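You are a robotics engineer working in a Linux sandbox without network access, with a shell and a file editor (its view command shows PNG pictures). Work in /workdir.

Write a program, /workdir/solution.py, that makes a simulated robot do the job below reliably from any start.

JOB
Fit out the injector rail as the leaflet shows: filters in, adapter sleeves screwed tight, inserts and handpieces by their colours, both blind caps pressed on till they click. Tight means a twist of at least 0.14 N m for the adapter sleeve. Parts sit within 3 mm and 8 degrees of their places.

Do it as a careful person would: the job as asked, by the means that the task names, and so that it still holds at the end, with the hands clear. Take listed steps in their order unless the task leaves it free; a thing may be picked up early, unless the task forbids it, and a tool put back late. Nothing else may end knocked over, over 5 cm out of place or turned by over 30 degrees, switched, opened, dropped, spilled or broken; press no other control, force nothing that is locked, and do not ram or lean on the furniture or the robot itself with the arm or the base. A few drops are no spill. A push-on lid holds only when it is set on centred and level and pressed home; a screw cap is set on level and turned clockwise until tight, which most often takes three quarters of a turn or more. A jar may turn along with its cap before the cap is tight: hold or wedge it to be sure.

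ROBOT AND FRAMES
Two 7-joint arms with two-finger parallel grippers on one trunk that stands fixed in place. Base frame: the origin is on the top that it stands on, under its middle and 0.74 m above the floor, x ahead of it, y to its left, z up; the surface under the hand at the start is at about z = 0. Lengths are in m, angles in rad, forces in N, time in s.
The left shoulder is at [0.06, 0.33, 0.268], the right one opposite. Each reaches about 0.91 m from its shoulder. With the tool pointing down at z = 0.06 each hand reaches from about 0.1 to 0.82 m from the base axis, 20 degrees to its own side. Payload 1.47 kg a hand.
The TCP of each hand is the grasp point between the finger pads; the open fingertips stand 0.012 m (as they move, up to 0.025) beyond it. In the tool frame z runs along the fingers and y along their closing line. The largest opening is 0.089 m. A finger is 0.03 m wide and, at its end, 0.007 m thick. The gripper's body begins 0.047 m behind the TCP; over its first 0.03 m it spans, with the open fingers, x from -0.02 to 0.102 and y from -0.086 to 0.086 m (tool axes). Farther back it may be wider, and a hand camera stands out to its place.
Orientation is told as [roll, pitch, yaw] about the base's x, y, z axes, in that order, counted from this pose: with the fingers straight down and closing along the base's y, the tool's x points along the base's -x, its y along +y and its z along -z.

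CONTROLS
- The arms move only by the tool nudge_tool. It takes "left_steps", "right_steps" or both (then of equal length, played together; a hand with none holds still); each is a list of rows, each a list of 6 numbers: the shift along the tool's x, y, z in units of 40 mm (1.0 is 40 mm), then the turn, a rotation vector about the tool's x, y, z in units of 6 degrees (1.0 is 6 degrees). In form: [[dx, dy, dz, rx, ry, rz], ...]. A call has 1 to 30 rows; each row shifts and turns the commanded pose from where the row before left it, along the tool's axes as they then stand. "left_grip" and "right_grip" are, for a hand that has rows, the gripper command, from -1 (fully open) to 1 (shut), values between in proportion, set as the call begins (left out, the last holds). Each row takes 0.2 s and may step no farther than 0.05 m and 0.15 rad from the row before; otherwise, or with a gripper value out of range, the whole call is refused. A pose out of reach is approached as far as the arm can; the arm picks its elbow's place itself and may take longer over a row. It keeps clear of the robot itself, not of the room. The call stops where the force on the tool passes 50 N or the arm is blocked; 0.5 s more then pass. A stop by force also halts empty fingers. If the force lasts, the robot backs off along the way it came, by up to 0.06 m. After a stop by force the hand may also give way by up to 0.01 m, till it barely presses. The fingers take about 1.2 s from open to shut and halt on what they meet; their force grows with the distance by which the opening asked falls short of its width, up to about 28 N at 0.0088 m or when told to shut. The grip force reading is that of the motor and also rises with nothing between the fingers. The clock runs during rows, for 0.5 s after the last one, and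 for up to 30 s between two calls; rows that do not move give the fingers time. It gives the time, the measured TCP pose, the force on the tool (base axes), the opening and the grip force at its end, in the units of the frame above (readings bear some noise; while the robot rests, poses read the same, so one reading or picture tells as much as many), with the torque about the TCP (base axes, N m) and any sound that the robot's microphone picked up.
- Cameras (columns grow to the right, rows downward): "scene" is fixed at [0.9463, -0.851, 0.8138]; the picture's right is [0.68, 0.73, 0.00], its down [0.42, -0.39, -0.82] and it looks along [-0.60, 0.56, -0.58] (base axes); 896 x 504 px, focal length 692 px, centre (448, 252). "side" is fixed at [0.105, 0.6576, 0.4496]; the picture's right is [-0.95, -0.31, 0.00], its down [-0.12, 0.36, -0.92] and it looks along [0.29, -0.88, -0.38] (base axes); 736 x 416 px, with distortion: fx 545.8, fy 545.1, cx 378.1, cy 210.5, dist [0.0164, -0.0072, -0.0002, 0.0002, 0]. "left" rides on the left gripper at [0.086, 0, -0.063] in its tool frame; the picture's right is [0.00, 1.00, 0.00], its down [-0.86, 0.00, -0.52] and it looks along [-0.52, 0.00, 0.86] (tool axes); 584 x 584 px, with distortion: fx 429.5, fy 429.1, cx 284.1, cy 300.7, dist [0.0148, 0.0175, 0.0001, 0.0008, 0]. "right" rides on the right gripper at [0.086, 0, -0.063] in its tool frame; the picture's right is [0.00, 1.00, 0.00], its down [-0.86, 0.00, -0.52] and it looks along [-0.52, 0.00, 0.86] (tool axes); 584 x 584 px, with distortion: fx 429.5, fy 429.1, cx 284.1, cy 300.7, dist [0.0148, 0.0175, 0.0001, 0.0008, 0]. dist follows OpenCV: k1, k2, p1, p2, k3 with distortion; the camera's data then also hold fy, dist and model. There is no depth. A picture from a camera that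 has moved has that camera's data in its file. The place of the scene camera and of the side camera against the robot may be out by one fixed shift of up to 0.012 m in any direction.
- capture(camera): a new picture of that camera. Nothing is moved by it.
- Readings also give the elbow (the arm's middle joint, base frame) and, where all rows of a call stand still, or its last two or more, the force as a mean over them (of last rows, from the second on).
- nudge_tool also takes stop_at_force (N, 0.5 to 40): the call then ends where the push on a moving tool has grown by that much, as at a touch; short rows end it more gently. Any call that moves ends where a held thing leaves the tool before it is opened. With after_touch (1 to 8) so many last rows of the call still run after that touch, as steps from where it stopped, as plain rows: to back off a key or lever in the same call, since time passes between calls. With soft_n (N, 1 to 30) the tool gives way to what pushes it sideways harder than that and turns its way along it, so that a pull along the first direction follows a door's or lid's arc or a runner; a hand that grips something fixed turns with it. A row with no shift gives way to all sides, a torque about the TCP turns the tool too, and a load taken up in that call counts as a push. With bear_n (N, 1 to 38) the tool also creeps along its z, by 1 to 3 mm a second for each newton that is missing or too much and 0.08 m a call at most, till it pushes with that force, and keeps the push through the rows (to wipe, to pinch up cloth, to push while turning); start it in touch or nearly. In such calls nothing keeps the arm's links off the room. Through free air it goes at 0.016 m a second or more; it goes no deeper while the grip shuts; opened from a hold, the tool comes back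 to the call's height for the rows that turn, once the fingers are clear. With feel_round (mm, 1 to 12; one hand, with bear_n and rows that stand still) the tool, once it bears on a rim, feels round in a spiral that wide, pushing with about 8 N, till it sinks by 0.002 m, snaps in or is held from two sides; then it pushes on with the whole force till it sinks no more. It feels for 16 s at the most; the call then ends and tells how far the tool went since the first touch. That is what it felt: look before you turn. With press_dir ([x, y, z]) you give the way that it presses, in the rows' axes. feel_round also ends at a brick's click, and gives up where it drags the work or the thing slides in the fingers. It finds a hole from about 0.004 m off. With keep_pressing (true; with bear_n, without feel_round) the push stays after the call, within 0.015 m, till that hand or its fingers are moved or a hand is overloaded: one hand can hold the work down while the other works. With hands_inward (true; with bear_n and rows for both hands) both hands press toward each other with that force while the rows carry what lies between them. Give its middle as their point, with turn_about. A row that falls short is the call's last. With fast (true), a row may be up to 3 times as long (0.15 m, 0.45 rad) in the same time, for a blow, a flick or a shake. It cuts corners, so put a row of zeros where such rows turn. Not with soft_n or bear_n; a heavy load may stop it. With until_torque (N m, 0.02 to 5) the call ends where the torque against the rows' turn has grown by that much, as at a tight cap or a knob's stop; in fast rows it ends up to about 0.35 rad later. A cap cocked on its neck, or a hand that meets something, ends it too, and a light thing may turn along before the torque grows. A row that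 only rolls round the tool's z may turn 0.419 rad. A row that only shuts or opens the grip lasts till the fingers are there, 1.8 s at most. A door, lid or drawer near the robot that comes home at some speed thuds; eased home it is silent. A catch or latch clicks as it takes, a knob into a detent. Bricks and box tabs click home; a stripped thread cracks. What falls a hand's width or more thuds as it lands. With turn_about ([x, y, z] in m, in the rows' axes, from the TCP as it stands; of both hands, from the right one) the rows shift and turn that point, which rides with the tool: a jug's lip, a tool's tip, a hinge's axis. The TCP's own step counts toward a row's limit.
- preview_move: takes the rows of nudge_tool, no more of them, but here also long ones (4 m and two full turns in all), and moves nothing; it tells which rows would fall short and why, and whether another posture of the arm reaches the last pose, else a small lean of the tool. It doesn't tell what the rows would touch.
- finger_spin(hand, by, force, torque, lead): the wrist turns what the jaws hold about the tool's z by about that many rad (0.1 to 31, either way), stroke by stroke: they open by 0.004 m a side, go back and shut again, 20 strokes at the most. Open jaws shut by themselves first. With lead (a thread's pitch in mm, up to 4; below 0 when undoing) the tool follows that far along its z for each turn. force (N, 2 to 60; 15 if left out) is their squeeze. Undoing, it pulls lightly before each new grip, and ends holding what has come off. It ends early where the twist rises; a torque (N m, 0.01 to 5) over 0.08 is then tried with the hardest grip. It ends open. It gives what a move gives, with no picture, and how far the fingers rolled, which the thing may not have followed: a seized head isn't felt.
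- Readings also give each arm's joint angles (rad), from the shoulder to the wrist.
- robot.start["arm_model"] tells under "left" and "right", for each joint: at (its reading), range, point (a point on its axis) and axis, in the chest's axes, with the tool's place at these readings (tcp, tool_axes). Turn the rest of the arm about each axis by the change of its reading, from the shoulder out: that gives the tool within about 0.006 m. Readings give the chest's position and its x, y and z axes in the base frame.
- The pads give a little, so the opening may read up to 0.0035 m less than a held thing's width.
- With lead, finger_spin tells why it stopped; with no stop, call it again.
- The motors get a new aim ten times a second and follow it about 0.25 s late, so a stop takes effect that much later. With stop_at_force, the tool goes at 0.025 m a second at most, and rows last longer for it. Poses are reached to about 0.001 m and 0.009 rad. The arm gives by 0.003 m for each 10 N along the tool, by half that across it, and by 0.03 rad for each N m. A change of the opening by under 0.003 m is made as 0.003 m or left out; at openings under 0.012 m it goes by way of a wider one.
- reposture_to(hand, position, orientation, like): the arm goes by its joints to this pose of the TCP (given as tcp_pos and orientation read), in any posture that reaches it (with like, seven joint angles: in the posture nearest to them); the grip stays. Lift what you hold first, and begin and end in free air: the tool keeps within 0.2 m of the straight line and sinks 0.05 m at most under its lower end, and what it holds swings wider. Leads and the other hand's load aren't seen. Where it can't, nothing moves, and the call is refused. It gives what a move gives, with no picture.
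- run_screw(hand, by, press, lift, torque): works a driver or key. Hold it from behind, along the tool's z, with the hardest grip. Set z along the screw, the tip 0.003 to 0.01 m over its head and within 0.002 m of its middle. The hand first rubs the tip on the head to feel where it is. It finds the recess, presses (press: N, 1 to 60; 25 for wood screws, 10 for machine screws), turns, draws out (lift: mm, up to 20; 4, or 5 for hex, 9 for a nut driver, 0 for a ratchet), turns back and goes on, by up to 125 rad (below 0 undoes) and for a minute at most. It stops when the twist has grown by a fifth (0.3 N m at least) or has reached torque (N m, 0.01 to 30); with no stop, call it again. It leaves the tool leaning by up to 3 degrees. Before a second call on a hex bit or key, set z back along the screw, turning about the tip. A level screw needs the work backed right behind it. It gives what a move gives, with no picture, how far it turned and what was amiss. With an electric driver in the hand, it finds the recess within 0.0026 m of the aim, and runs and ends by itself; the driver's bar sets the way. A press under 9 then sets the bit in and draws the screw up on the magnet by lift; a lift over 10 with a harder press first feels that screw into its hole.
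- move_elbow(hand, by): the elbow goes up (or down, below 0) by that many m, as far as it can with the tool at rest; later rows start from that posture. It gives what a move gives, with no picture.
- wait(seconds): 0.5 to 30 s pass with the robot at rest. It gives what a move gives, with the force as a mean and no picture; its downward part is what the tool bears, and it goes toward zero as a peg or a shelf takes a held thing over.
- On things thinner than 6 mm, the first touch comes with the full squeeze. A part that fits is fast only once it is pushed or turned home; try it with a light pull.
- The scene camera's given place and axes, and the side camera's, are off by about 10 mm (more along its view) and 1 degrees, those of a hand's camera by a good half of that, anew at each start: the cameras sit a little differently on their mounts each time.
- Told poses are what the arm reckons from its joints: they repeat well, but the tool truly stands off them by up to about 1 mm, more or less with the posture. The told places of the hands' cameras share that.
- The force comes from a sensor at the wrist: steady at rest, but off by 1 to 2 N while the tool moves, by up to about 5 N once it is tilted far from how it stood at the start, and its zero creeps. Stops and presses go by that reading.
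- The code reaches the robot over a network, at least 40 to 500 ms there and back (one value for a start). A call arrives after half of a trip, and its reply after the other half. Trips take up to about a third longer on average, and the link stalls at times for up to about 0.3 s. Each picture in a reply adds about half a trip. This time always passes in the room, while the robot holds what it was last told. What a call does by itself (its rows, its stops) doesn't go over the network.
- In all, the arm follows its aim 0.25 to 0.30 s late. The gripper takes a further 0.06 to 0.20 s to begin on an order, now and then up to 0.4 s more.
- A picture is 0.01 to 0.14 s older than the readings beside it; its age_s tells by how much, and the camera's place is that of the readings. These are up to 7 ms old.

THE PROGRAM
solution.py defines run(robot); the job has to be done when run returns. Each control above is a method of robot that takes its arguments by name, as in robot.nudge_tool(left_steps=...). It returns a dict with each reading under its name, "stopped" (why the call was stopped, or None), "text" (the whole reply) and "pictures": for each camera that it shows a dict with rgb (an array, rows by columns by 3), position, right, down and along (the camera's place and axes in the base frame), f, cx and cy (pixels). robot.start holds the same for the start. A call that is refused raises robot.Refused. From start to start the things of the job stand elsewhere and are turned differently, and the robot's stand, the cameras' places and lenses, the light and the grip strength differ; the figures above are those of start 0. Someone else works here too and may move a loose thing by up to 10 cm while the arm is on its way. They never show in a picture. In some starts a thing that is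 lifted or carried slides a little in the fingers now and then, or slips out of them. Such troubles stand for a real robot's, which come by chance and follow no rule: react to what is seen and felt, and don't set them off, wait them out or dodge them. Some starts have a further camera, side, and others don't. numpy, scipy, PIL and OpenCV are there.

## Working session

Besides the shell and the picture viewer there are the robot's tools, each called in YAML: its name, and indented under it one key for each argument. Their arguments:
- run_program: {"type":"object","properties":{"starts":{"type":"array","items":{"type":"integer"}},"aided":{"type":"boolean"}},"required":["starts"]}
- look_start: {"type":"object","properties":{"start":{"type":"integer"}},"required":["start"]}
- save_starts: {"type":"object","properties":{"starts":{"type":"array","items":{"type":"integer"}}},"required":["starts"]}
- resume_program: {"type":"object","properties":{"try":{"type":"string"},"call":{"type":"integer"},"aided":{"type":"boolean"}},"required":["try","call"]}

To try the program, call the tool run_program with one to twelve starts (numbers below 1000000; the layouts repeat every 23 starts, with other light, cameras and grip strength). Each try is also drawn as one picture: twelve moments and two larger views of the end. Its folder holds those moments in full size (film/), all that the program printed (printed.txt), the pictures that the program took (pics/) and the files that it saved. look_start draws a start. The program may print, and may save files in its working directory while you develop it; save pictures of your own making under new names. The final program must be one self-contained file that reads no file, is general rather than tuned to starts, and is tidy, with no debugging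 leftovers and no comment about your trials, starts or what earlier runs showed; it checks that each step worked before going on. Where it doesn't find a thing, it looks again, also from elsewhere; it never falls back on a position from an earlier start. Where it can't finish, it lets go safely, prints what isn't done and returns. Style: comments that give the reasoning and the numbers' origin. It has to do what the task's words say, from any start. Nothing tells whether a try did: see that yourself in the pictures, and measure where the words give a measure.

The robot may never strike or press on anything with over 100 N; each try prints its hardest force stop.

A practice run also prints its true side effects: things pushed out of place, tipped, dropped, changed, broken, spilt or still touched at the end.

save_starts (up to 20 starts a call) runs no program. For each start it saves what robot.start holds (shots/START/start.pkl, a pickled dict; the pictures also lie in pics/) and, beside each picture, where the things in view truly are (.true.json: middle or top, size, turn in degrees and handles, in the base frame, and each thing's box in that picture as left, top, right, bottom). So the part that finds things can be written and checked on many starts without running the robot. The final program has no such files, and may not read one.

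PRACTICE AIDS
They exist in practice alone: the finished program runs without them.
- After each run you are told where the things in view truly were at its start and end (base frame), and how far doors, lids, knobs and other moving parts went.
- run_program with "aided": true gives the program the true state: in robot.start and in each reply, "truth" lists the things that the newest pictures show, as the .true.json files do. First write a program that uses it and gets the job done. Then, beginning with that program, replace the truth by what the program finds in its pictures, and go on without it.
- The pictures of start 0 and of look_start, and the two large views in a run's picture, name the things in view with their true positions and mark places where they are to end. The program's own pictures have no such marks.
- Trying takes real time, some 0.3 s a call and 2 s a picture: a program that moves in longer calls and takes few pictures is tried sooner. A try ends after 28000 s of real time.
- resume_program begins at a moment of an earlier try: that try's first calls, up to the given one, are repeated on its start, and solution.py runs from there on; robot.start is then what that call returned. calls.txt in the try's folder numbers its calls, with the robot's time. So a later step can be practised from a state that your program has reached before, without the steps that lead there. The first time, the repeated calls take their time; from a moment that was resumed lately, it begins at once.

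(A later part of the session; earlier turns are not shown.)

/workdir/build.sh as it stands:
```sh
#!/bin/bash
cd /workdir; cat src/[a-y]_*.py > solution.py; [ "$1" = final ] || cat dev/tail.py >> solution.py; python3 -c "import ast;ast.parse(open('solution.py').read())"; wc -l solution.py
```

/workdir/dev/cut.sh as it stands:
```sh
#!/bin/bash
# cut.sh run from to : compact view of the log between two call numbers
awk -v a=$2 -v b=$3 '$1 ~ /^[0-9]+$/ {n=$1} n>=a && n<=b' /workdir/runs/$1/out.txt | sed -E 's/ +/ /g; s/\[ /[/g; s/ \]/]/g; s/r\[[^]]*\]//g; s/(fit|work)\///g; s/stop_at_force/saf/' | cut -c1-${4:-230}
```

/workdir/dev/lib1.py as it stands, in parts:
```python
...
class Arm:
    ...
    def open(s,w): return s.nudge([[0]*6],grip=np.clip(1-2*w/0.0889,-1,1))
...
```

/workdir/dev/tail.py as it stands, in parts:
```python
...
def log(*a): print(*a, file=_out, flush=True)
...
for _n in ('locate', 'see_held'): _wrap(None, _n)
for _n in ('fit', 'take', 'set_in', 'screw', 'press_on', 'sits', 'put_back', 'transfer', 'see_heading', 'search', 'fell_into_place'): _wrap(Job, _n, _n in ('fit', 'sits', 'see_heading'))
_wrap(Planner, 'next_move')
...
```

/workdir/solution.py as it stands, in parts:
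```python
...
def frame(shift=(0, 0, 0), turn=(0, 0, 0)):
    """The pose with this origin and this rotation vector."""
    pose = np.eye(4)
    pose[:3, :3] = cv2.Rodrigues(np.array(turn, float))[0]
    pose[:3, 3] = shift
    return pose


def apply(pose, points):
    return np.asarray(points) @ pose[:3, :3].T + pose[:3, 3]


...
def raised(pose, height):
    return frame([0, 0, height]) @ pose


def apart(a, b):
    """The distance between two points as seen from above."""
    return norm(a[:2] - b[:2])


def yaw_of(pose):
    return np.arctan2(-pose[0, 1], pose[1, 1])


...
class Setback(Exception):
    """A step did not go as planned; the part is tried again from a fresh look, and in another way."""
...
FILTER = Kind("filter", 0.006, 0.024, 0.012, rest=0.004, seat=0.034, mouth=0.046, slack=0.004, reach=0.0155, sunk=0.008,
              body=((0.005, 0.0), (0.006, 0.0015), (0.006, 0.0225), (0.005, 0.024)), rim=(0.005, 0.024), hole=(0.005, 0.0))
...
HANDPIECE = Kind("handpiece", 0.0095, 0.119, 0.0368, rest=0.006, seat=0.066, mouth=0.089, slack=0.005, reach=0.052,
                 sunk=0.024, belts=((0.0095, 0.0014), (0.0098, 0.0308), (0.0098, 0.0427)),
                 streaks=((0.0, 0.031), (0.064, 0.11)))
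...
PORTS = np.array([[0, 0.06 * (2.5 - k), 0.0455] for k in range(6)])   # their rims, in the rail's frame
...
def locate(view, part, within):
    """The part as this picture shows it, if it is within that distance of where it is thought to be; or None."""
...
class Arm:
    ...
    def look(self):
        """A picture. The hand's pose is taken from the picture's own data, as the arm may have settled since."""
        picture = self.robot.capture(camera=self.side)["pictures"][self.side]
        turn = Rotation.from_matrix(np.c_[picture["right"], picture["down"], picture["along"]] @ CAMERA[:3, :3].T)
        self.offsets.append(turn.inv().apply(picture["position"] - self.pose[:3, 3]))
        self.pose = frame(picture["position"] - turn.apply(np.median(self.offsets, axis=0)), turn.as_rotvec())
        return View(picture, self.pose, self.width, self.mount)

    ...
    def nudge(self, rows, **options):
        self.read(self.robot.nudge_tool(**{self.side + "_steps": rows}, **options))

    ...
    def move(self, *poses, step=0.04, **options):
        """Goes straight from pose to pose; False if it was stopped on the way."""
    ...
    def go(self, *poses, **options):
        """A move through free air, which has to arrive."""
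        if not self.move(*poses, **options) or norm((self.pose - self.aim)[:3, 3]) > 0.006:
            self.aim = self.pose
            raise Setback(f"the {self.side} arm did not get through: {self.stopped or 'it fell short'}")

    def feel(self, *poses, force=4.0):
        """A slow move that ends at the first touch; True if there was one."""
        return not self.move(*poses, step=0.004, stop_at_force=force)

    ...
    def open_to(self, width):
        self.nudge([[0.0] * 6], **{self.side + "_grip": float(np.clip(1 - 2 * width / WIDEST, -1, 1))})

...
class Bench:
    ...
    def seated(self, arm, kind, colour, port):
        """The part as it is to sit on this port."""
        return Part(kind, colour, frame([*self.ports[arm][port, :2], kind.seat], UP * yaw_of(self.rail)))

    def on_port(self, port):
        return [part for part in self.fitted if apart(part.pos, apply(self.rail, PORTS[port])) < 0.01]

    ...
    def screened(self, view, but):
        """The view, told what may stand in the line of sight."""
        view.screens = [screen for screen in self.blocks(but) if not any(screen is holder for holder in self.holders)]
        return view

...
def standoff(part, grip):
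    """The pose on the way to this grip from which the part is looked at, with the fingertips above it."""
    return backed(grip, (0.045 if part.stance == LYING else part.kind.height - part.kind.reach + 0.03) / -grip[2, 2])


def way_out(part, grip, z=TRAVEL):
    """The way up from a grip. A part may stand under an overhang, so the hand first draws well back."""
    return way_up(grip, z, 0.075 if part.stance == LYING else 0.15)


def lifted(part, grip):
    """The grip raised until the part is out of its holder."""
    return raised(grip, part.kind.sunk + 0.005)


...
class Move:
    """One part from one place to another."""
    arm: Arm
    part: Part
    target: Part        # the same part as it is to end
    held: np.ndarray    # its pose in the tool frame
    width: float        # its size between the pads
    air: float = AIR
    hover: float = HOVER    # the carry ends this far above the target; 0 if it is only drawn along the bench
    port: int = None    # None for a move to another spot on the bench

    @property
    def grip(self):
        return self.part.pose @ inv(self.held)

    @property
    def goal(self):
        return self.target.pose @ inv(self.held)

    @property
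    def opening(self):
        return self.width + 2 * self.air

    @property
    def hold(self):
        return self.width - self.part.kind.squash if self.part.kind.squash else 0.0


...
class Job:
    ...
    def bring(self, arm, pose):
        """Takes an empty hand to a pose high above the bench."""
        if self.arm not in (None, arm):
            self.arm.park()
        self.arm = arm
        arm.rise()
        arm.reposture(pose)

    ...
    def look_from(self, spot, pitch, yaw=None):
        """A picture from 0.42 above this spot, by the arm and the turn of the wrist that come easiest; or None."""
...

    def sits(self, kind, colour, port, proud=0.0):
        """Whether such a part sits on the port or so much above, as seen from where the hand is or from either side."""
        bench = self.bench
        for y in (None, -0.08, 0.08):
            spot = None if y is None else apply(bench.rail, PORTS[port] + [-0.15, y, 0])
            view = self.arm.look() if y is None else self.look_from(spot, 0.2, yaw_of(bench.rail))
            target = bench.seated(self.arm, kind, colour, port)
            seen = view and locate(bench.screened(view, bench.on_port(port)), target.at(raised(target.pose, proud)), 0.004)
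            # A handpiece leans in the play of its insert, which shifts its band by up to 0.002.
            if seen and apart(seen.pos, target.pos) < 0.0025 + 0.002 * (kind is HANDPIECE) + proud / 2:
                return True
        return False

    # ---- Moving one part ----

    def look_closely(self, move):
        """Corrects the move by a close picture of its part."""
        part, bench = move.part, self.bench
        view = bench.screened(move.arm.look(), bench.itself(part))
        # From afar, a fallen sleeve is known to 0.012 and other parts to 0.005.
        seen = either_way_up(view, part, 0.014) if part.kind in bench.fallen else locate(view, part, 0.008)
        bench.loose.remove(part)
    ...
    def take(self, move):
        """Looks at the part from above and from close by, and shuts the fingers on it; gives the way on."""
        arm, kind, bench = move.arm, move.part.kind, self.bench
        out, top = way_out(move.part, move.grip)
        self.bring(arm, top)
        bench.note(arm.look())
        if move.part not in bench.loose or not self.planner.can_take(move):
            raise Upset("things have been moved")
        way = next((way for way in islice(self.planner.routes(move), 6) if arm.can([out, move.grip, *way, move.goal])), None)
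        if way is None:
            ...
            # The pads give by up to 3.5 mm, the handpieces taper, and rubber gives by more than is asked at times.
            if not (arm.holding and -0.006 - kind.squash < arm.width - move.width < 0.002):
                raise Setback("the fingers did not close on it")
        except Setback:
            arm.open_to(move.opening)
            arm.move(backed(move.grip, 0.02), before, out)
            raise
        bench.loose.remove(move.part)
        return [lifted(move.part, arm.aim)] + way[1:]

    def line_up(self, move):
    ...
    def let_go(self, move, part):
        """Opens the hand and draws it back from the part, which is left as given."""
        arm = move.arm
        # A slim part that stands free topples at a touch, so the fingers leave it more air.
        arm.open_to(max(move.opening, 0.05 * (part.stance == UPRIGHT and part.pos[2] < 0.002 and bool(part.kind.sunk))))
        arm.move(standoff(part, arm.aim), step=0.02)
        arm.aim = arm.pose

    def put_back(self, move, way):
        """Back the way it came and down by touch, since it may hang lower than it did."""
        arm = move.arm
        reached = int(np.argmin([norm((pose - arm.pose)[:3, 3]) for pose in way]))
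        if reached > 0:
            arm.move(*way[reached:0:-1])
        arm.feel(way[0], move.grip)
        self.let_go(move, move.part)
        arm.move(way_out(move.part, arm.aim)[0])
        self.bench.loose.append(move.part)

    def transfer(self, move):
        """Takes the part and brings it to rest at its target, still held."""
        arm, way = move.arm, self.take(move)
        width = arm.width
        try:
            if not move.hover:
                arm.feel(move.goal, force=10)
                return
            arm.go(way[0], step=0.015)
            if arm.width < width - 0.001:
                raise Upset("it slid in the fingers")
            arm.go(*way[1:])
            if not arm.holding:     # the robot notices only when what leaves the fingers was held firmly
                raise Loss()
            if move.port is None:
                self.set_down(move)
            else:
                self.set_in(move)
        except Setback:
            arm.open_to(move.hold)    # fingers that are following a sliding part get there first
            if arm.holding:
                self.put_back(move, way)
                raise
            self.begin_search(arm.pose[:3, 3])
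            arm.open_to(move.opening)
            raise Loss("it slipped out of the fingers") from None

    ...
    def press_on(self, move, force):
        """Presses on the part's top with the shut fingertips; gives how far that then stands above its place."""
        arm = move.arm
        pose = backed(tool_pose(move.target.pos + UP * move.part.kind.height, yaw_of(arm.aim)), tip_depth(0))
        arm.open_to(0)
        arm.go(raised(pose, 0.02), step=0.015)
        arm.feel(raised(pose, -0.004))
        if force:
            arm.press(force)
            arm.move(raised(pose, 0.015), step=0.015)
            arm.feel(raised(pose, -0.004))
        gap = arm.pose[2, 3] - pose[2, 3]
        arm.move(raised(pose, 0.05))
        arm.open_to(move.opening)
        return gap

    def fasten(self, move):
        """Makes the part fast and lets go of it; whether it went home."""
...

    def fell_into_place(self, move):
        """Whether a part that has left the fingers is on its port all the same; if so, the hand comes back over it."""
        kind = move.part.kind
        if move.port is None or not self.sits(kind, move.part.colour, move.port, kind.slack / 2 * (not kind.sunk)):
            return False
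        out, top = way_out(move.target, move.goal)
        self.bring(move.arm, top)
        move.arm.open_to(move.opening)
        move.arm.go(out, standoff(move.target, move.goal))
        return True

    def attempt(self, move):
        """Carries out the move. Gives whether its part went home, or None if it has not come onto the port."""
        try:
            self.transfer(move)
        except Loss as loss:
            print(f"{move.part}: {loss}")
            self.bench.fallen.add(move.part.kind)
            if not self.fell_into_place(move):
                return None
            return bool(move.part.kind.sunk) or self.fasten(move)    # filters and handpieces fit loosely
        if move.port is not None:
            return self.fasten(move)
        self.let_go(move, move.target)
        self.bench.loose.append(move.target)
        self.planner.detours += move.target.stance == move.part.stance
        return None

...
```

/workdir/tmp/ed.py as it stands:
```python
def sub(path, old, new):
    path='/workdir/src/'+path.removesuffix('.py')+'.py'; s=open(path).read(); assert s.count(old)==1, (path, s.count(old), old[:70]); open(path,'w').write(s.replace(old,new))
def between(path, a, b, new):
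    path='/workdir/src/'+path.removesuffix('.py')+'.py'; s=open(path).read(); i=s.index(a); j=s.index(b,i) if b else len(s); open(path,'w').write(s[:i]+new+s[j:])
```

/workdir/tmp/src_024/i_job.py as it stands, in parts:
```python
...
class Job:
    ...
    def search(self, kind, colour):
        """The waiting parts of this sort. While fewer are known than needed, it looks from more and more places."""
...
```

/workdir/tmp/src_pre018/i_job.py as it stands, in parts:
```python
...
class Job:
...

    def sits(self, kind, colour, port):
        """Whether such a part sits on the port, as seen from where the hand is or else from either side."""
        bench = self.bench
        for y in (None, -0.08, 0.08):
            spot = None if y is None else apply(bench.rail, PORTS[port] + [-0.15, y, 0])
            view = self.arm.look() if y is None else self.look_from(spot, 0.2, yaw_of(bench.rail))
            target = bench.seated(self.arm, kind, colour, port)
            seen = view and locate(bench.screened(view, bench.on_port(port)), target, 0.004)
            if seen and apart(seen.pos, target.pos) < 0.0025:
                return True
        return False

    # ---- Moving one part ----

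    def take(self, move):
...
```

run_program:
  starts: [111,112,113,115,116,117]

```text
start 111: the program ran to its end; ended at 1380 s after 553 calls; force stops 0; side effects: none; picture: runs/024_start111/film.png
truly, at the start (base frame, m): ceramic filter middle [0.395, 0.201, 0.016], turned -90.0 degrees; red insert middle [0.322, -0.308, 0.013], turned -80.0 degrees; red-banded handpiece middle [0.382, -0.389, 0.063], turned -180.0 degrees; ceramic filter middle [0.395, 0.157, 0.016], turned -90.0 degrees; blue insert middle [0.235, -0.395, 0.013], turned -102.0 degrees; blue-banded handpiece middle [0.382, -0.493, 0.066], turned -180.0 degrees; ceramic filter middle [0.395, 0.113, 0.016], turned -90.0 degrees; green insert middle [0.22, -0.334, 0.013], turned -57.0 degrees; green-banded handpiece middle [0.385, -0.337, 0.066], turned -180.0 degrees; ceramic filter middle [0.395, 0.069, 0.016], turned -90.0 degrees; yellow insert middle [0.316, -0.394, 0.013], turned -112.0 degrees; yellow-banded handpiece middle [0.382, -0.441, 0.06], turned -180.0 degrees; adapter sleeve middle [0.304, 0.051, 0.022], turned -82.0 degrees; adapter sleeve middle [0.126, 0.158, 0.022], turned -101.0 degrees; adapter sleeve middle [0.212, 0.046, 0.022], turned -69.0 degrees; adapter sleeve middle [0.274, 0.16, 0.022], turned -98.0 degrees
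truly, at the end (base frame, m): ceramic filter middle [0.266, -0.229, 0.046], turned -90.0 degrees; red insert middle [0.266, -0.05, 0.076], turned -82.0 degrees; red-banded handpiece middle [0.263, -0.05, 0.122], turned 180.0 degrees; ceramic filter middle [0.265, -0.17, 0.046], turned -90.0 degrees; blue insert middle [0.265, -0.11, 0.076], turned -97.0 degrees; blue-banded handpiece middle [0.263, -0.109, 0.125], turned 180.0 degrees; ceramic filter middle [0.266, -0.05, 0.046], turned -90.0 degrees; green insert middle [0.265, -0.17, 0.076], turned -19.0 degrees; green-banded handpiece middle [0.265, -0.171, 0.125], turned 180.0 degrees; ceramic filter middle [0.265, -0.109, 0.046], turned -90.0 degrees; yellow insert middle [0.265, -0.229, 0.076], turned -158.0 degrees; yellow-banded handpiece middle [0.261, -0.229, 0.119], turned -179.0 degrees; adapter sleeve middle [0.265, -0.05, 0.056], turned -100.0 degrees; adapter sleeve middle [0.265, -0.23, 0.056], turned -103.0 degrees; adapter sleeve middle [0.265, -0.11, 0.056], turned -90.0 degrees; adapter sleeve middle [0.265, -0.17, 0.056], turned -116.0 degrees
sleeve: the right arm can't get there: it found no way there; nothing moved
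sleeve: the right arm can't get there: it found no way there; nothing moved
sleeve: the right arm can't reach all of the way

start 112: the program ran to its end; ended at 1325 s after 523 calls; force stops 0; side effects: none; picture: runs/024_start112/film.png
truly, at the start (base frame, m): ceramic filter middle [0.395, 0.201, 0.016], turned -90.0 degrees; red insert middle [0.311, -0.383, 0.013], turned -72.0 degrees; red-banded handpiece middle [0.382, -0.389, 0.063], turned -180.0 degrees; ceramic filter middle [0.396, 0.157, 0.016], turned -78.0 degrees; blue insert middle [0.201, -0.33, 0.013], turned -83.0 degrees; blue-banded handpiece middle [0.382, -0.493, 0.066], turned 180.0 degrees; ceramic filter middle [0.395, 0.113, 0.016], turned -90.0 degrees; green insert middle [0.223, -0.401, 0.013], turned -106.0 degrees; green-banded handpiece middle [0.385, -0.337, 0.066], turned -180.0 degrees; ceramic filter middle [0.395, 0.069, 0.016], turned -90.0 degrees; yellow insert middle [0.166, -0.453, 0.013], turned -74.0 degrees; yellow-banded handpiece middle [0.382, -0.441, 0.06], turned -180.0 degrees; adapter sleeve middle [0.154, 0.114, 0.022], turned -115.0 degrees; adapter sleeve middle [0.269, 0.166, 0.022], turned -108.0 degrees; adapter sleeve middle [0.199, 0.037, 0.022], turned -117.0 degrees; adapter sleeve middle [0.336, 0.168, 0.022], turned -108.0 degrees
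truly, at the end (base frame, m): ceramic filter middle [0.265, -0.229, 0.046], turned -110.0 degrees; red insert middle [0.265, -0.05, 0.076], turned -114.0 degrees; red-banded handpiece middle [0.261, -0.05, 0.122], turned -180.0 degrees; ceramic filter middle [0.265, -0.17, 0.046], turned -77.0 degrees; blue insert middle [0.265, -0.111, 0.076], turned -45.0 degrees; blue-banded handpiece middle [0.262, -0.111, 0.125], turned 180.0 degrees; ceramic filter middle [0.265, -0.11, 0.046], turned -90.0 degrees; green insert middle [0.265, -0.17, 0.076], turned -107.0 degrees; green-banded handpiece middle [0.265, -0.171, 0.125], turned 180.0 degrees; ceramic filter middle [0.266, -0.05, 0.046], turned -90.0 degrees; yellow insert middle [0.266, -0.23, 0.076], turned 24.0 degrees; yellow-banded handpiece middle [0.263, -0.23, 0.119], turned 180.0 degrees; adapter sleeve middle [0.265, -0.23, 0.056], turned -74.0 degrees; adapter sleeve middle [0.265, -0.17, 0.056], turned -102.0 degrees; adapter sleeve middle [0.265, -0.11, 0.056], turned -115.0 degrees; adapter sleeve middle [0.265, -0.05, 0.056], turned -105.0 degrees
cap: the right arm did not get through: stopped in row 1 (right hand): the held thing left the tool; the commanded pose is now the measured one
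cap: it slipped out of the fingers

start 113: the program ran to its end; ended at 1514 s after 544 calls; force stops 0; side effects: none; picture: runs/024_start113/film.png
truly, at the start (base frame, m): ceramic filter middle [0.395, 0.201, 0.016], turned -90.0 degrees; red insert middle [0.368, -0.264, 0.013], turned -75.0 degrees; red-banded handpiece middle [0.382, -0.389, 0.063], turned -180.0 degrees; ceramic filter middle [0.395, 0.157, 0.016], turned -90.0 degrees; blue insert middle [0.309, -0.356, 0.013], turned -57.0 degrees; blue-banded handpiece middle [0.382, -0.493, 0.066], turned 180.0 degrees; ceramic filter middle [0.395, 0.113, 0.016], turned -90.0 degrees; green insert middle [0.303, -0.428, 0.013], turned -94.0 degrees; green-banded handpiece middle [0.385, -0.337, 0.066], turned -180.0 degrees; ceramic filter middle [0.395, 0.069, 0.016], turned -90.0 degrees; yellow insert middle [0.184, -0.34, 0.013], turned -79.0 degrees; yellow-banded handpiece middle [0.382, -0.441, 0.06], turned -180.0 degrees; adapter sleeve middle [0.37, 0.013, 0.022], turned -56.0 degrees; adapter sleeve middle [0.247, 0.146, 0.022], turned -101.0 degrees; adapter sleeve middle [0.241, 0.078, 0.022], turned -80.0 degrees; adapter sleeve middle [0.312, 0.218, 0.022], turned -73.0 degrees
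truly, at the end (base frame, m): ceramic filter middle [0.265, -0.23, 0.046], turned -90.0 degrees; red insert middle [0.266, -0.047, 0.083], turned -81.0 degrees; red-banded handpiece middle [0.382, -0.389, 0.063], turned -180.0 degrees; ceramic filter middle [0.265, -0.169, 0.046], turned -90.0 degrees; blue insert middle [0.265, -0.11, 0.076], turned -57.0 degrees; blue-banded handpiece middle [0.262, -0.111, 0.125], turned 180.0 degrees; ceramic filter middle [0.265, -0.05, 0.046], turned -90.0 degrees; green insert middle [0.265, -0.17, 0.076], turned -35.0 degrees; green-banded handpiece middle [0.264, -0.171, 0.125], turned -180.0 degrees; yellow insert middle [0.264, -0.23, 0.076], turned -77.0 degrees; yellow-banded handpiece middle [0.261, -0.229, 0.119], turned 179.0 degrees; adapter sleeve middle [0.265, -0.05, 0.056], turned -57.0 degrees; adapter sleeve middle [0.265, -0.23, 0.056], turned -93.0 degrees; adapter sleeve middle [0.265, -0.11, 0.056], turned 8.0 degrees; adapter sleeve middle [0.265, -0.17, 0.056], turned -65.0 degrees; blind cap middle [0.265, 0.01, 0.044], turned -70.0 degrees
sleeve: it is not where it was
red insert: it slipped out of the fingers
Not done: the red insert on port 2
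Not done: the red handpiece on port 2

start 115: the program ran to its end; ended at 1195 s after 528 calls; force stops 0; side effects: none; picture: runs/024_start115/film.png
truly, at the start (base frame, m): ceramic filter middle [0.395, 0.201, 0.016], turned -90.0 degrees; red insert middle [0.183, -0.343, 0.013], turned -77.0 degrees; red-banded handpiece middle [0.382, -0.389, 0.063], turned -180.0 degrees; ceramic filter middle [0.395, 0.157, 0.016], turned -90.0 degrees; blue insert middle [0.192, -0.426, 0.013], turned -68.0 degrees; blue-banded handpiece middle [0.382, -0.493, 0.066], turned 180.0 degrees; ceramic filter middle [0.395, 0.113, 0.016], turned -90.0 degrees; green insert middle [0.194, -0.481, 0.013], turned -95.0 degrees; green-banded handpiece middle [0.385, -0.337, 0.066], turned -180.0 degrees; ceramic filter middle [0.395, 0.069, 0.016], turned -90.0 degrees; yellow insert middle [0.272, -0.473, 0.013], turned -80.0 degrees; yellow-banded handpiece middle [0.382, -0.441, 0.06], turned -180.0 degrees; adapter sleeve middle [0.259, 0.065, 0.022], turned -127.0 degrees; adapter sleeve middle [0.197, 0.113, 0.022], turned -116.0 degrees; adapter sleeve middle [0.184, 0.025, 0.022], turned -63.0 degrees; adapter sleeve middle [0.338, 0.093, 0.022], turned -74.0 degrees
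truly, at the end (base frame, m): ceramic filter middle [0.266, -0.23, 0.046], turned -90.0 degrees; red insert middle [0.265, -0.051, 0.076], turned -85.0 degrees; red-banded handpiece middle [0.261, -0.051, 0.122], turned -179.0 degrees; ceramic filter middle [0.265, -0.169, 0.046], turned -90.0 degrees; blue insert middle [0.265, -0.11, 0.076], turned -71.0 degrees; blue-banded handpiece middle [0.262, -0.11, 0.125], turned 180.0 degrees; ceramic filter middle [0.265, -0.109, 0.046], turned -90.0 degrees; green insert middle [0.265, -0.17, 0.076], turned -93.0 degrees; green-banded handpiece middle [0.265, -0.17, 0.125], turned -177.0 degrees; ceramic filter middle [0.265, -0.05, 0.046], turned -90.0 degrees; yellow insert middle [0.265, -0.23, 0.076], turned -37.0 degrees; yellow-banded handpiece middle [0.261, -0.231, 0.119], turned -179.0 degrees; adapter sleeve middle [0.265, -0.23, 0.056], turned -128.0 degrees; adapter sleeve middle [0.265, -0.17, 0.056], turned -153.0 degrees; adapter sleeve middle [0.265, -0.05, 0.056], turned -55.0 degrees; adapter sleeve middle [0.265, -0.11, 0.056], turned -84.0 degrees

start 116: the program ran to its end; ended at 1346 s after 518 calls; force stops 0; side effects: none; picture: runs/024_start116/film.png
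truly, at the start (base frame, m): ceramic filter middle [0.395, 0.201, 0.016], turned -90.0 degrees; red insert middle [0.298, -0.383, 0.013], turned -117.0 degrees; red-banded handpiece middle [0.382, -0.389, 0.063], turned -180.0 degrees; ceramic filter middle [0.395, 0.157, 0.016], turned -90.0 degrees; blue insert middle [0.184, -0.349, 0.013], turned -123.0 degrees; blue-banded handpiece middle [0.382, -0.493, 0.066], turned 180.0 degrees; ceramic filter middle [0.395, 0.113, 0.016], turned -90.0 degrees; green insert middle [0.305, -0.491, 0.013], turned -115.0 degrees; green-banded handpiece middle [0.385, -0.337, 0.066], turned -180.0 degrees; ceramic filter middle [0.395, 0.069, 0.016], turned -90.0 degrees; yellow insert middle [0.154, -0.418, 0.013], turned -67.0 degrees; yellow-banded handpiece middle [0.382, -0.441, 0.06], turned -180.0 degrees; adapter sleeve middle [0.236, 0.109, 0.022], turned -53.0 degrees; adapter sleeve middle [0.145, 0.153, 0.022], turned -105.0 degrees; adapter sleeve middle [0.327, 0.036, 0.022], turned -75.0 degrees; adapter sleeve middle [0.316, 0.189, 0.022], turned -117.0 degrees
truly, at the end (base frame, m): ceramic filter middle [0.265, -0.23, 0.046], turned -90.0 degrees; red insert middle [0.265, -0.05, 0.076], turned -157.0 degrees; red-banded handpiece middle [0.262, -0.05, 0.122], turned -180.0 degrees; ceramic filter middle [0.265, -0.17, 0.046], turned -90.0 degrees; blue insert middle [0.265, -0.11, 0.076], turned -164.0 degrees; blue-banded handpiece middle [0.261, -0.11, 0.125], turned 180.0 degrees; ceramic filter middle [0.265, -0.109, 0.046], turned -90.0 degrees; green insert middle [0.265, -0.17, 0.076], turned -132.0 degrees; green-banded handpiece middle [0.264, -0.17, 0.125], turned 180.0 degrees; ceramic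 filter middle [0.266, -0.05, 0.046], turned -90.0 degrees; yellow insert middle [0.265, -0.23, 0.076], turned 33.0 degrees; yellow-banded handpiece middle [0.262, -0.23, 0.119], turned 180.0 degrees; adapter sleeve middle [0.265, -0.17, 0.056], turned -65.0 degrees; adapter sleeve middle [0.265, -0.23, 0.056], turned -81.0 degrees; adapter sleeve middle [0.265, -0.05, 0.056], turned -75.0 degrees; adapter sleeve middle [0.265, -0.11, 0.056], turned -134.0 degrees
sleeve: the right arm can't reach all of the way
sleeve: the right arm can't reach all of the way

start 117: the program ran to its end; ended at 1314 s after 505 calls; force stops 0; side effects: none; picture: runs/024_start117/film.png
truly, at the start (base frame, m): ceramic filter middle [0.395, 0.201, 0.016], turned -90.0 degrees; red insert middle [0.315, -0.399, 0.013], turned -108.0 degrees; red-banded handpiece middle [0.382, -0.389, 0.063], turned -180.0 degrees; ceramic filter middle [0.395, 0.157, 0.016], turned -90.0 degrees; blue insert middle [0.259, -0.394, 0.013], turned -107.0 degrees; blue-banded handpiece middle [0.382, -0.493, 0.066], turned 180.0 degrees; ceramic filter middle [0.395, 0.113, 0.016], turned -90.0 degrees; green insert middle [0.299, -0.507, 0.013], turned -99.0 degrees; green-banded handpiece middle [0.385, -0.337, 0.066], turned -180.0 degrees; ceramic filter middle [0.395, 0.069, 0.016], turned -90.0 degrees; yellow insert middle [0.169, -0.427, 0.013], turned -54.0 degrees; yellow-banded handpiece middle [0.382, -0.441, 0.06], turned -180.0 degrees; adapter sleeve middle [0.172, 0.012, 0.022], turned -57.0 degrees; adapter sleeve middle [0.243, 0.102, 0.022], turned -92.0 degrees; adapter sleeve middle [0.338, 0.008, 0.022], turned -80.0 degrees; adapter sleeve middle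 [0.316, 0.098, 0.022], turned -89.0 degrees
truly, at the end (base frame, m): ceramic filter middle [0.265, -0.229, 0.046], turned -90.0 degrees; red insert middle [0.265, -0.05, 0.076], turned -114.0 degrees; red-banded handpiece middle [0.262, -0.05, 0.122], turned 180.0 degrees; ceramic filter middle [0.265, -0.169, 0.046], turned -90.0 degrees; blue insert middle [0.265, -0.111, 0.076], turned -105.0 degrees; blue-banded handpiece middle [0.262, -0.11, 0.125], turned 180.0 degrees; ceramic filter middle [0.265, -0.05, 0.046], turned -90.0 degrees; green insert middle [0.265, -0.17, 0.076], turned -55.0 degrees; green-banded handpiece middle [0.266, -0.17, 0.125], turned 180.0 degrees; ceramic filter middle [0.266, -0.11, 0.046], turned -90.0 degrees; yellow insert middle [0.265, -0.23, 0.076], turned 45.0 degrees; yellow-banded handpiece middle [0.263, -0.23, 0.119], turned -179.0 degrees; adapter sleeve middle [0.265, -0.11, 0.056], turned -50.0 degrees; adapter sleeve middle [0.265, -0.23, 0.056], turned -105.0 degrees; adapter sleeve middle [0.265, -0.05, 0.056], turned -77.0 degrees; adapter sleeve middle [0.265, -0.17, 0.056], turned -81.0 degrees
```

```bash
cd /workdir; n=$(grep -B60 -m1 "slipped" runs/024_start113/out.txt | grep -E "^[0-9]+ " | tail -1 | cut -d' ' -f1); echo $n; dev/cut.sh 024_start113 $((n-14)) $((n+8)) 215 | grep -v " look [lr]"; echo; n=$(grep -B60 -m1 "left the tool" runs/024_start112/out.txt | grep -E "^[0-9]+ " | tail -1 | cut -d' ' -f1);  dev/cut.sh 024_start112 $((n-3)) $((n+4)) 200 | grep -v " look [lr]";  n=$(grep -B60 -m1 "slipped" runs/024_start112/out.txt | grep -E "^[0-9]+ " | tail -1 | cut -d' ' -f1); dev/cut.sh 024_start112 $((n-7)) $((n+1)) 200 | grep -v " look [lr]"
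```

```text
321
307 945s l bring/park/rise [0.2643 -0.2891 0.3207] w 0.0413 0.1 F [0.4 0.5 0.8] q7 -1.0 
308 948s l take/bring/park/reposture [0.2994 0.5002 0.3598] w 0.0413 0.0 F [0.4 0.1 0.6] q7 -0.6 
309 950s r transfer/take/bring/reposture [0.3675 -0.2633 0.3302] w 0.0416 0.0 F [-1.2 0.4 0.3] q7 -0.8 
 note + () - () 1.6s
312 954s r transfer/take/open_to {'right_grip': -0.03} [0.3676 -0.2635 0.3301] w 0.0455 0.2 F [-1.2 0.5 0.2] q7 -0.8 
313 955s r take/go [0.3673 -0.2634 0.1909] w 0.0455 0.1 F [-1.2 0.6 0.3] q7 -0.8 
314 957s r take/go [0.3678 -0.2638 0.0804] w 0.0455 0.0 F [-1.1 0.9 0.] q7 -0.8 
 locate (view <red insert [0.3679 -0.2636 0.] 1.00> 0.0080) -> <red insert [0.3682 -0.264 0.] 1.00> 0.0s
316 960s r take/feel {'saf': 4.0} [0.3686 -0.2638 0.0411] w 0.0455 0.1 F [-1.2 0.2 0.3] q7 -0.8 
317 961s r transfer/take/open_to {'right_grip': 0.37} [0.3687 -0.2638 0.0414] w 0.0287 1.8 F [-1. 0.2 0.7] q7 -0.8 
 take -> way(z 0.174 mid [0.3373 -0.1502]) 1.9s
318 962s r transfer/go [0.3682 -0.2639 0.0458] w 0.0284 1.1 F [-1.5 0.3 0.] q7 -0.8 
319 968s r transfer/go [0.2647 -0.0507 0.1742] w 0.0277 0.0 F [-1.1 0.5 0.2] q7 -0.3 
320 969s r attempt/transfer/open_to {'right_grip': 0.37} [0.2648 -0.051 0.1741] w 0.0277 0.1 F [-0.9 0.4 0.2] q7 -0.3 
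321 971s r attempt/transfer/open_to {'right_grip': -0.03} [0.2649 -0.051 0.1741] w 0.0455 0.1 F [-1.2 0.4 0.2] q7 -0.3 
 transfer SETBACK it slipped out of the fingers
 locate (view <red insert [0.2646 -0.0509 0.066] 0.00> 0.0040) -> None 0.0s
323 973s r look_from/bring/rise [0.2644 -0.0514 0.33] w 0.0455 0.1 F [-1.3 0.6 0.1] q7 -0.3 
324 976s r sits/look_from/bring/reposture [0.1869 -0.1304 0.3406] w 0.0455 0.0 F [-1.3 0.4 0.] q7 -2.1 
325 978s r sits/look_from/open_to {'right_grip': -1.0} [0.1866 -0.1304 0.341] w 0.0884 0.1 F [-1.1 0.5 0.1] q7 -2.1 
 locate (view <red insert [0.2646 -0.0509 0.066] 0.00> 0.0040) -> <red insert [0.2672 -0.0452 0.066] 0.50> 0.0s
327 980s r sits/look_from/bring/reposture [0.1865 0.0304 0.341] w 0.0884 0.2 F [-0.9 0.5 0.1] q7 -2.0 
 locate (view <red insert [0.2646 -0.0509 0.066] 0.00> 0.0040) -> <red insert [0.2676 -0.0448 0.066] 0.67> 0.0s
 sits ( insert red 1 0.0030) -> False 0.4s
 fell_into_place -> False 0.4s
329 982s r search/look_from/bring/reposture [0.3195 -0.0516 0.3289] w 0.0884 0.0 F [-1. 0.3 0.2] q7 -2.4 

249 812s r take/go [0.3376 -0.0878 0.0745] w 0.042 0.0 F [0.3 0.2 0.1] q7 0.0 
 locate (view <cap [0.3375 -0.0883 0.] 1.00> 0.0080) -> <cap [0.3363 -0.0887 0.] 1.00> 0.0s
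251 816s r take/feel {'saf': 4.0} [0.3363 -0.0885 0.0312] w 0.042 0.1 F [0.4 -0.2 0.4] q7 0.0 
252 818s r transfer/take/open_to {'right_grip': 0.46} [0.3364 -0.0884 0.0314] w 0.0255 4.7 F [0.6 -0.1 0.5] q7 0.0 stopped in row 1 (right hand): the held thing left the tool; the commanded pose is no
 take -> way(z 0.132 mid [0.3059 -0.037]) 2.1s
253 819s r transfer/go [0.3362 -0.0888 0.0358] w 0.0255 4.4 F [0.3 -0.1 -0.1] q7 0.0 
254 825s r transfer/go [0.2654 0.0105 0.1323] w 0.0255 4.3 F [0.4 0. 0.1] q7 0.3 
 see_held (view <cap [0.2653 0.0101 0.1009] 0.00>) -> <cap [0.2653 0.0101 0.1009] 0.00> 0.1s
256 827s r set_in/go [0.2656 0.0104 0.1324] w 0.0255 4.1 F [0.3 -0.1 0.] q7 0.3 
290 883s r take/go [0.329 -0.1429 0.1813] w 0.042 0.0 F [0.5 -0.1 0.4] q7 -2.2 
291 884s r take/go [0.3294 -0.143 0.0735] w 0.042 0.0 F [0. -0.2 0.2] q7 -2.2 
 locate (view <cap [0.3293 -0.1429 0.] 1.00> 0.0080) -> <cap [0.3291 -0.1429 0.] 1.00> 0.0s
293 888s r take/feel {'saf': 4.0} [0.3295 -0.1429 0.0308] w 0.042 0.0 F [0.3 -0.1 0.] q7 -2.2 
294 890s r transfer/take/open_to {'right_grip': 0.46} [0.3295 -0.1429 0.031] w 0.0249 7.3 F [0.2 -0.2 0.3] q7 -2.2 
 take -> way(z 0.132 mid [0.3073 -0.2254]) 3.1s
295 891s r transfer/go [0.3293 -0.143 0.0359] w 0.0332 0.5 F [0.3 0.1 0.] q7 -2.2 stopped in row 1 (right hand): the held thing left the tool; the commanded pose is now the measured one 
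296 893s r attempt/transfer/open_to {'right_grip': 0.46} [0.3293 -0.143 0.036] w 0.0264 0.1 F [0.2 0.1 -0.1] q7 -2.2 
297 894s r attempt/transfer/open_to {'right_grip': 0.06} [0.3293 -0.1431 0.0358] w 0.0425 0.1 F [0.4 0.1 0.] q7 -2.2 
 transfer SETBACK it slipped out of the fingers
 locate (view <cap [0.2652 -0.2899 0.0385] 0.00> 0.0040) -> None 0.0s
```

```bash
cd /workdir; cat > dev/grips.py <<'E'
import re,sys,glob
for r in sys.argv[1:]:
    kind=None; out=[]; st=0
    for l in open(f'/workdir/runs/{r}/out.txt'):
        m=re.search(r'-> Move\(\w+ <(?:\w+ )?(\w+) ',l)
        if m: kind=m[1]; st=0
        if kind in ('insert','cap'):
            w=re.search(r' w (\S+) (\S+) F',l)
            if not w: continue
            if 'take/feel' in l: st=1
            elif st==1 and 'open_to' in l: out.append(f'{kind[0]}:{float(w[1])*1e3:.1f}/{w[2]}'); st=2
            elif st==2: st=3
            elif st==3: out[-1]+=f'>{float(w[1])*1e3:.1f}/{w[2]}'; st=4
    print(r,' '.join(out))
E
python3 dev/grips.py $(cd runs; ls -d 024* 022* 018*); ls runs | tr '\n' ' '; grep -n -i "insert" runs/00[1-6]*/printed.txt | head -20 | cut -c1-200
```

```text
018_start102 c:26.0/3.5>26.0/3.6 c:25.6/4.9>25.6/5.0 i:28.4/1.3>28.4/1.8 i:28.4/2.0>28.4/1.6 i:27.2/2.5>27.2/2.1 i:28.8/1.7>28.8/1.7
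018_start114 c:25.9/6.4>25.6/4.7 c:25.9/4.4>25.6/4.9 i:28.1/3.0>28.1/3.1 i:28.8/2.4>28.8/2.5 i:28.1/3.0>28.1/2.4 i:27.7/2.6>27.7/2.2
022_start108 c:25.2/5.1>25.2/5.0 c:25.5/4.2>25.5/4.9 i:28.4/1.4>28.7/1.4 i:28.1/2.0>28.1/2.3 i:28.4/2.4>28.4/1.8
022_start109 c:25.9/5.1>25.9/5.3 c:25.9/5.0>25.9/4.5 i:28.9/2.0>28.9/1.5 i:28.9/0.8>28.9/1.9 i:28.4/1.6>28.4/1.8 i:28.1/1.0>28.4/1.8
022_start110 c:25.2/6.0>25.2/5.7 c:25.7/5.4>25.7/4.2 i:28.7/1.6>28.7/2.0 i:28.7/2.6>28.4/2.4 i:28.7/2.3>28.7/2.4 i:28.7/1.7>28.7/1.5
022_start137 c:26.0/4.5>26.0/4.4 c:26.0/4.9>26.0/5.1 i:28.3/2.1>28.3/1.9 i:28.9/2.0>28.9/2.3 i:28.9/2.0>28.9/2.2 i:27.6/2.3>27.6/2.6
024_start111 c:25.6/5.4>25.6/4.6 c:25.6/5.1>25.6/5.1 i:28.4/2.2>28.4/1.7 i:28.4/2.4>28.4/2.0 i:28.4/1.4>28.4/2.1 i:27.2/2.7>27.2/3.0
024_start112 c:25.5/4.7>25.5/4.3 c:24.9/5.3>26.8/4.3 c:24.9/7.3>26.4/0.1 c:25.3/4.3>25.3/4.2 i:28.8/1.9>28.8/1.5 i:28.8/1.7>28.8/1.4 i:27.9/2.7>27.9/2.1 i:28.8/2.5>28.8/1.7
024_start113 c:26.1/4.4>26.1/4.1 c:25.7/4.1>25.7/3.9 i:28.7/1.8>27.7/0.0 i:28.4/1.7>28.4/1.4 i:28.7/1.9>28.4/1.6 i:28.7/2.4>28.7/1.1
024_start115 c:25.8/4.3>25.8/4.7 c:25.8/4.2>25.8/4.2 i:28.9/2.0>28.6/2.0 i:28.9/2.1>28.9/1.5 i:29.2/2.0>29.2/1.8 i:28.9/2.3>28.9/1.6
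024_start116 c:25.6/4.0>26.0/4.2 c:26.0/4.4>26.0/4.0 i:28.8/1.8>28.8/1.5 i:28.8/2.5>28.8/1.7 i:28.4/2.4>28.4/1.9 i:28.8/2.0>28.8/1.5
024_start117 c:26.0/4.3>26.0/4.1 c:26.0/3.6>26.0/3.6 i:28.8/1.7>28.8/1.8 i:28.4/1.9>28.4/1.6 i:28.8/1.9>28.8/1.5 i:28.8/1.6>28.8/2.3
003_start0 004_start0 005_start0 006_start0 007_start0 008_start0 009_start1 009_start10 009_start13 009_start15 009_start19 009_start2 009_start22 009_start3 009_start5 009_start7 010_start0 010_start13 010_start17 010_start22 010_start5 010_start8 011_start0 011_start5 012_start101 012_start102 012_start103 012_start104 012_start105 012_start106 012_start107 012_start114 013_start103 014_start103 015_start103 016_start102 016_start114 017_start101 017_start105 017_start107 018_start102 018_start114 019_start101 019_start103 019_start104 020_start102 021_start102 022_start108 022_start109 022_start110 022_start137 023_start108 023_start109 023_start137 024_start111 024_start112 024_start113 024_start115 024_start116 024_start117 
```

```bash
cd /workdir/tmp; python3 - <<'E'
from ed import *
sub('h_plan','''    port: int = None    # None for a move to another spot on the bench
''','''    port: int = None    # None for a move to another spot on the bench
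    way: list = None    # the tool's poses from just above the grip to above the goal, once the part is taken
''')
sub('i_job','''and shuts the fingers on it; gives the way on."""''','''and shuts the fingers on it."""''')
sub('i_job','''        return [lifted(move.part, arm.aim)] + way[1:]
''','''        move.way = [lifted(move.part, arm.aim)] + way[1:]
''')
sub('i_job','''    def put_back(self, move, way):
        """Back the way it came and down by touch, since it may hang lower than it did."""
        arm = move.arm
''','''    def put_back(self, move):
        """Back the way it came and down by touch, since it may hang lower than it did."""
        arm, way = move.arm, move.way
''')
sub('i_job','''        arm, way = move.arm, self.take(move)
        width = arm.width
''','''        self.take(move)
        arm, way, width = move.arm, move.way, move.arm.width
''')
sub('i_job',"                self.put_back(move, way)\n","                self.put_back(move)\n")
sub('i_job','''        arm.go(raised(pose, 0.02), step=0.015)
        arm.feel(raised(pose, -0.004))
        if force:''','''        arm.go(raised(pose, 0.03), step=0.015)
        arm.feel(raised(pose, -0.004))
        if force:''')
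between('i_job','    def fell_into_place(','    def attempt(','''    def see_to_port(self, move):
        """A part that has left the fingers may have come down on its port. Gives what attempt gives."""
        arm, kind = move.arm, move.part.kind
        if kind is HANDPIECE:   # it either stands in its insert, which the look that follows tells, or has toppled off
            return True
        out, top = way_out(move.target, move.goal)
        self.bring(arm, top)
        arm.go(out, standoff(move.target, move.goal))
        gap = self.press_on(move, 0)
        if gap < -0.003:    # the fingertips met nothing
            return None
        if gap < 0.003 if kind is FILTER else self.fasten(move):
            return True
        # It is crooked or upside down, so it goes back to the bench as it is. That way round it may be narrower.
        arm.open_to(move.opening + 0.008)
        arm.go(standoff(move.target, move.goal))
        arm.feel(move.goal)
        arm.open_to(max(move.hold - 0.007, 0))
        if arm.feel(raised(arm.aim, move.hover), force=10):
            self.let_go(move, move.target)
            return False
        self.put_back(move)
        return None

''')
sub('i_job','''            if not self.fell_into_place(move):
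                return None
            return bool(move.part.kind.sunk) or self.fasten(move)    # filters and handpieces fit loosely
''','''            return None if move.port is None else self.see_to_port(move)
''')
between('i_job','    def sits(','    # ---- Moving one part','''    def sits(self, kind, colour, port):
        """Whether such a part sits on the port, as seen from where the hand is or else from either side."""
        bench = self.bench
        for y in (None, -0.08, 0.08):
            spot = None if y is None else apply(bench.rail, PORTS[port] + [-0.15, y, 0])
            view = self.arm.look() if y is None else self.look_from(spot, 0.2, yaw_of(bench.rail))
            target = bench.seated(self.arm, kind, colour, port)
            seen = view and locate(bench.screened(view, bench.on_port(port)), target, 0.004)
            # A handpiece leans in the play of its insert, which shifts its band by up to 0.002.
            if seen and apart(seen.pos, target.pos) < 0.0025 + 0.002 * (kind is HANDPIECE):
                return True
        return False

''')
E
cd ..; sed -i "s/'fell_into_place'/'see_to_port'/" dev/tail.py
cat > dev/dropper2.py <<'E'


# ---- practice only: lets go of parts above their port ----
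_set_in, _D2 = Job.set_in, dict(rng=None, seen=set())
def _set_in2(self, move):
    if _D2['rng'] is None: _D2['rng'] = np.random.default_rng([SEED, int(abs(self.arms[0].mount[0, 3]) * 1e7)])
    rng, key, arm = _D2['rng'], (move.part.kind.name, move.port), move.arm
    if key not in _D2['seen'] and rng.random() < DROP.get(key[0], 0):
        _D2['seen'].add(key); off = np.r_[rng.normal(0, 0.003, 2), -rng.uniform(0, 0.045)]
        arm.go(frame(off) @ arm.aim); arm.open_to(move.width + 0.006); arm.nudge([[0.0] * 6] * 3)
        log('DROP', move.part, off); print('DROP', move.part, 'call', arm.robot.n)
        raise Setback('dropped')
    _D2['seen'].add(key)
    return _set_in(self, move)
Job.set_in = _set_in2
E
./build.sh; echo "SEED, DROP = 5, dict(filter=0.3,sleeve=0.5,cap=0.8,insert=0.8,handpiece=0.5)" >> solution.py; cat dev/dropper2.py >> solution.py
```

```text
2020 solution.py
```

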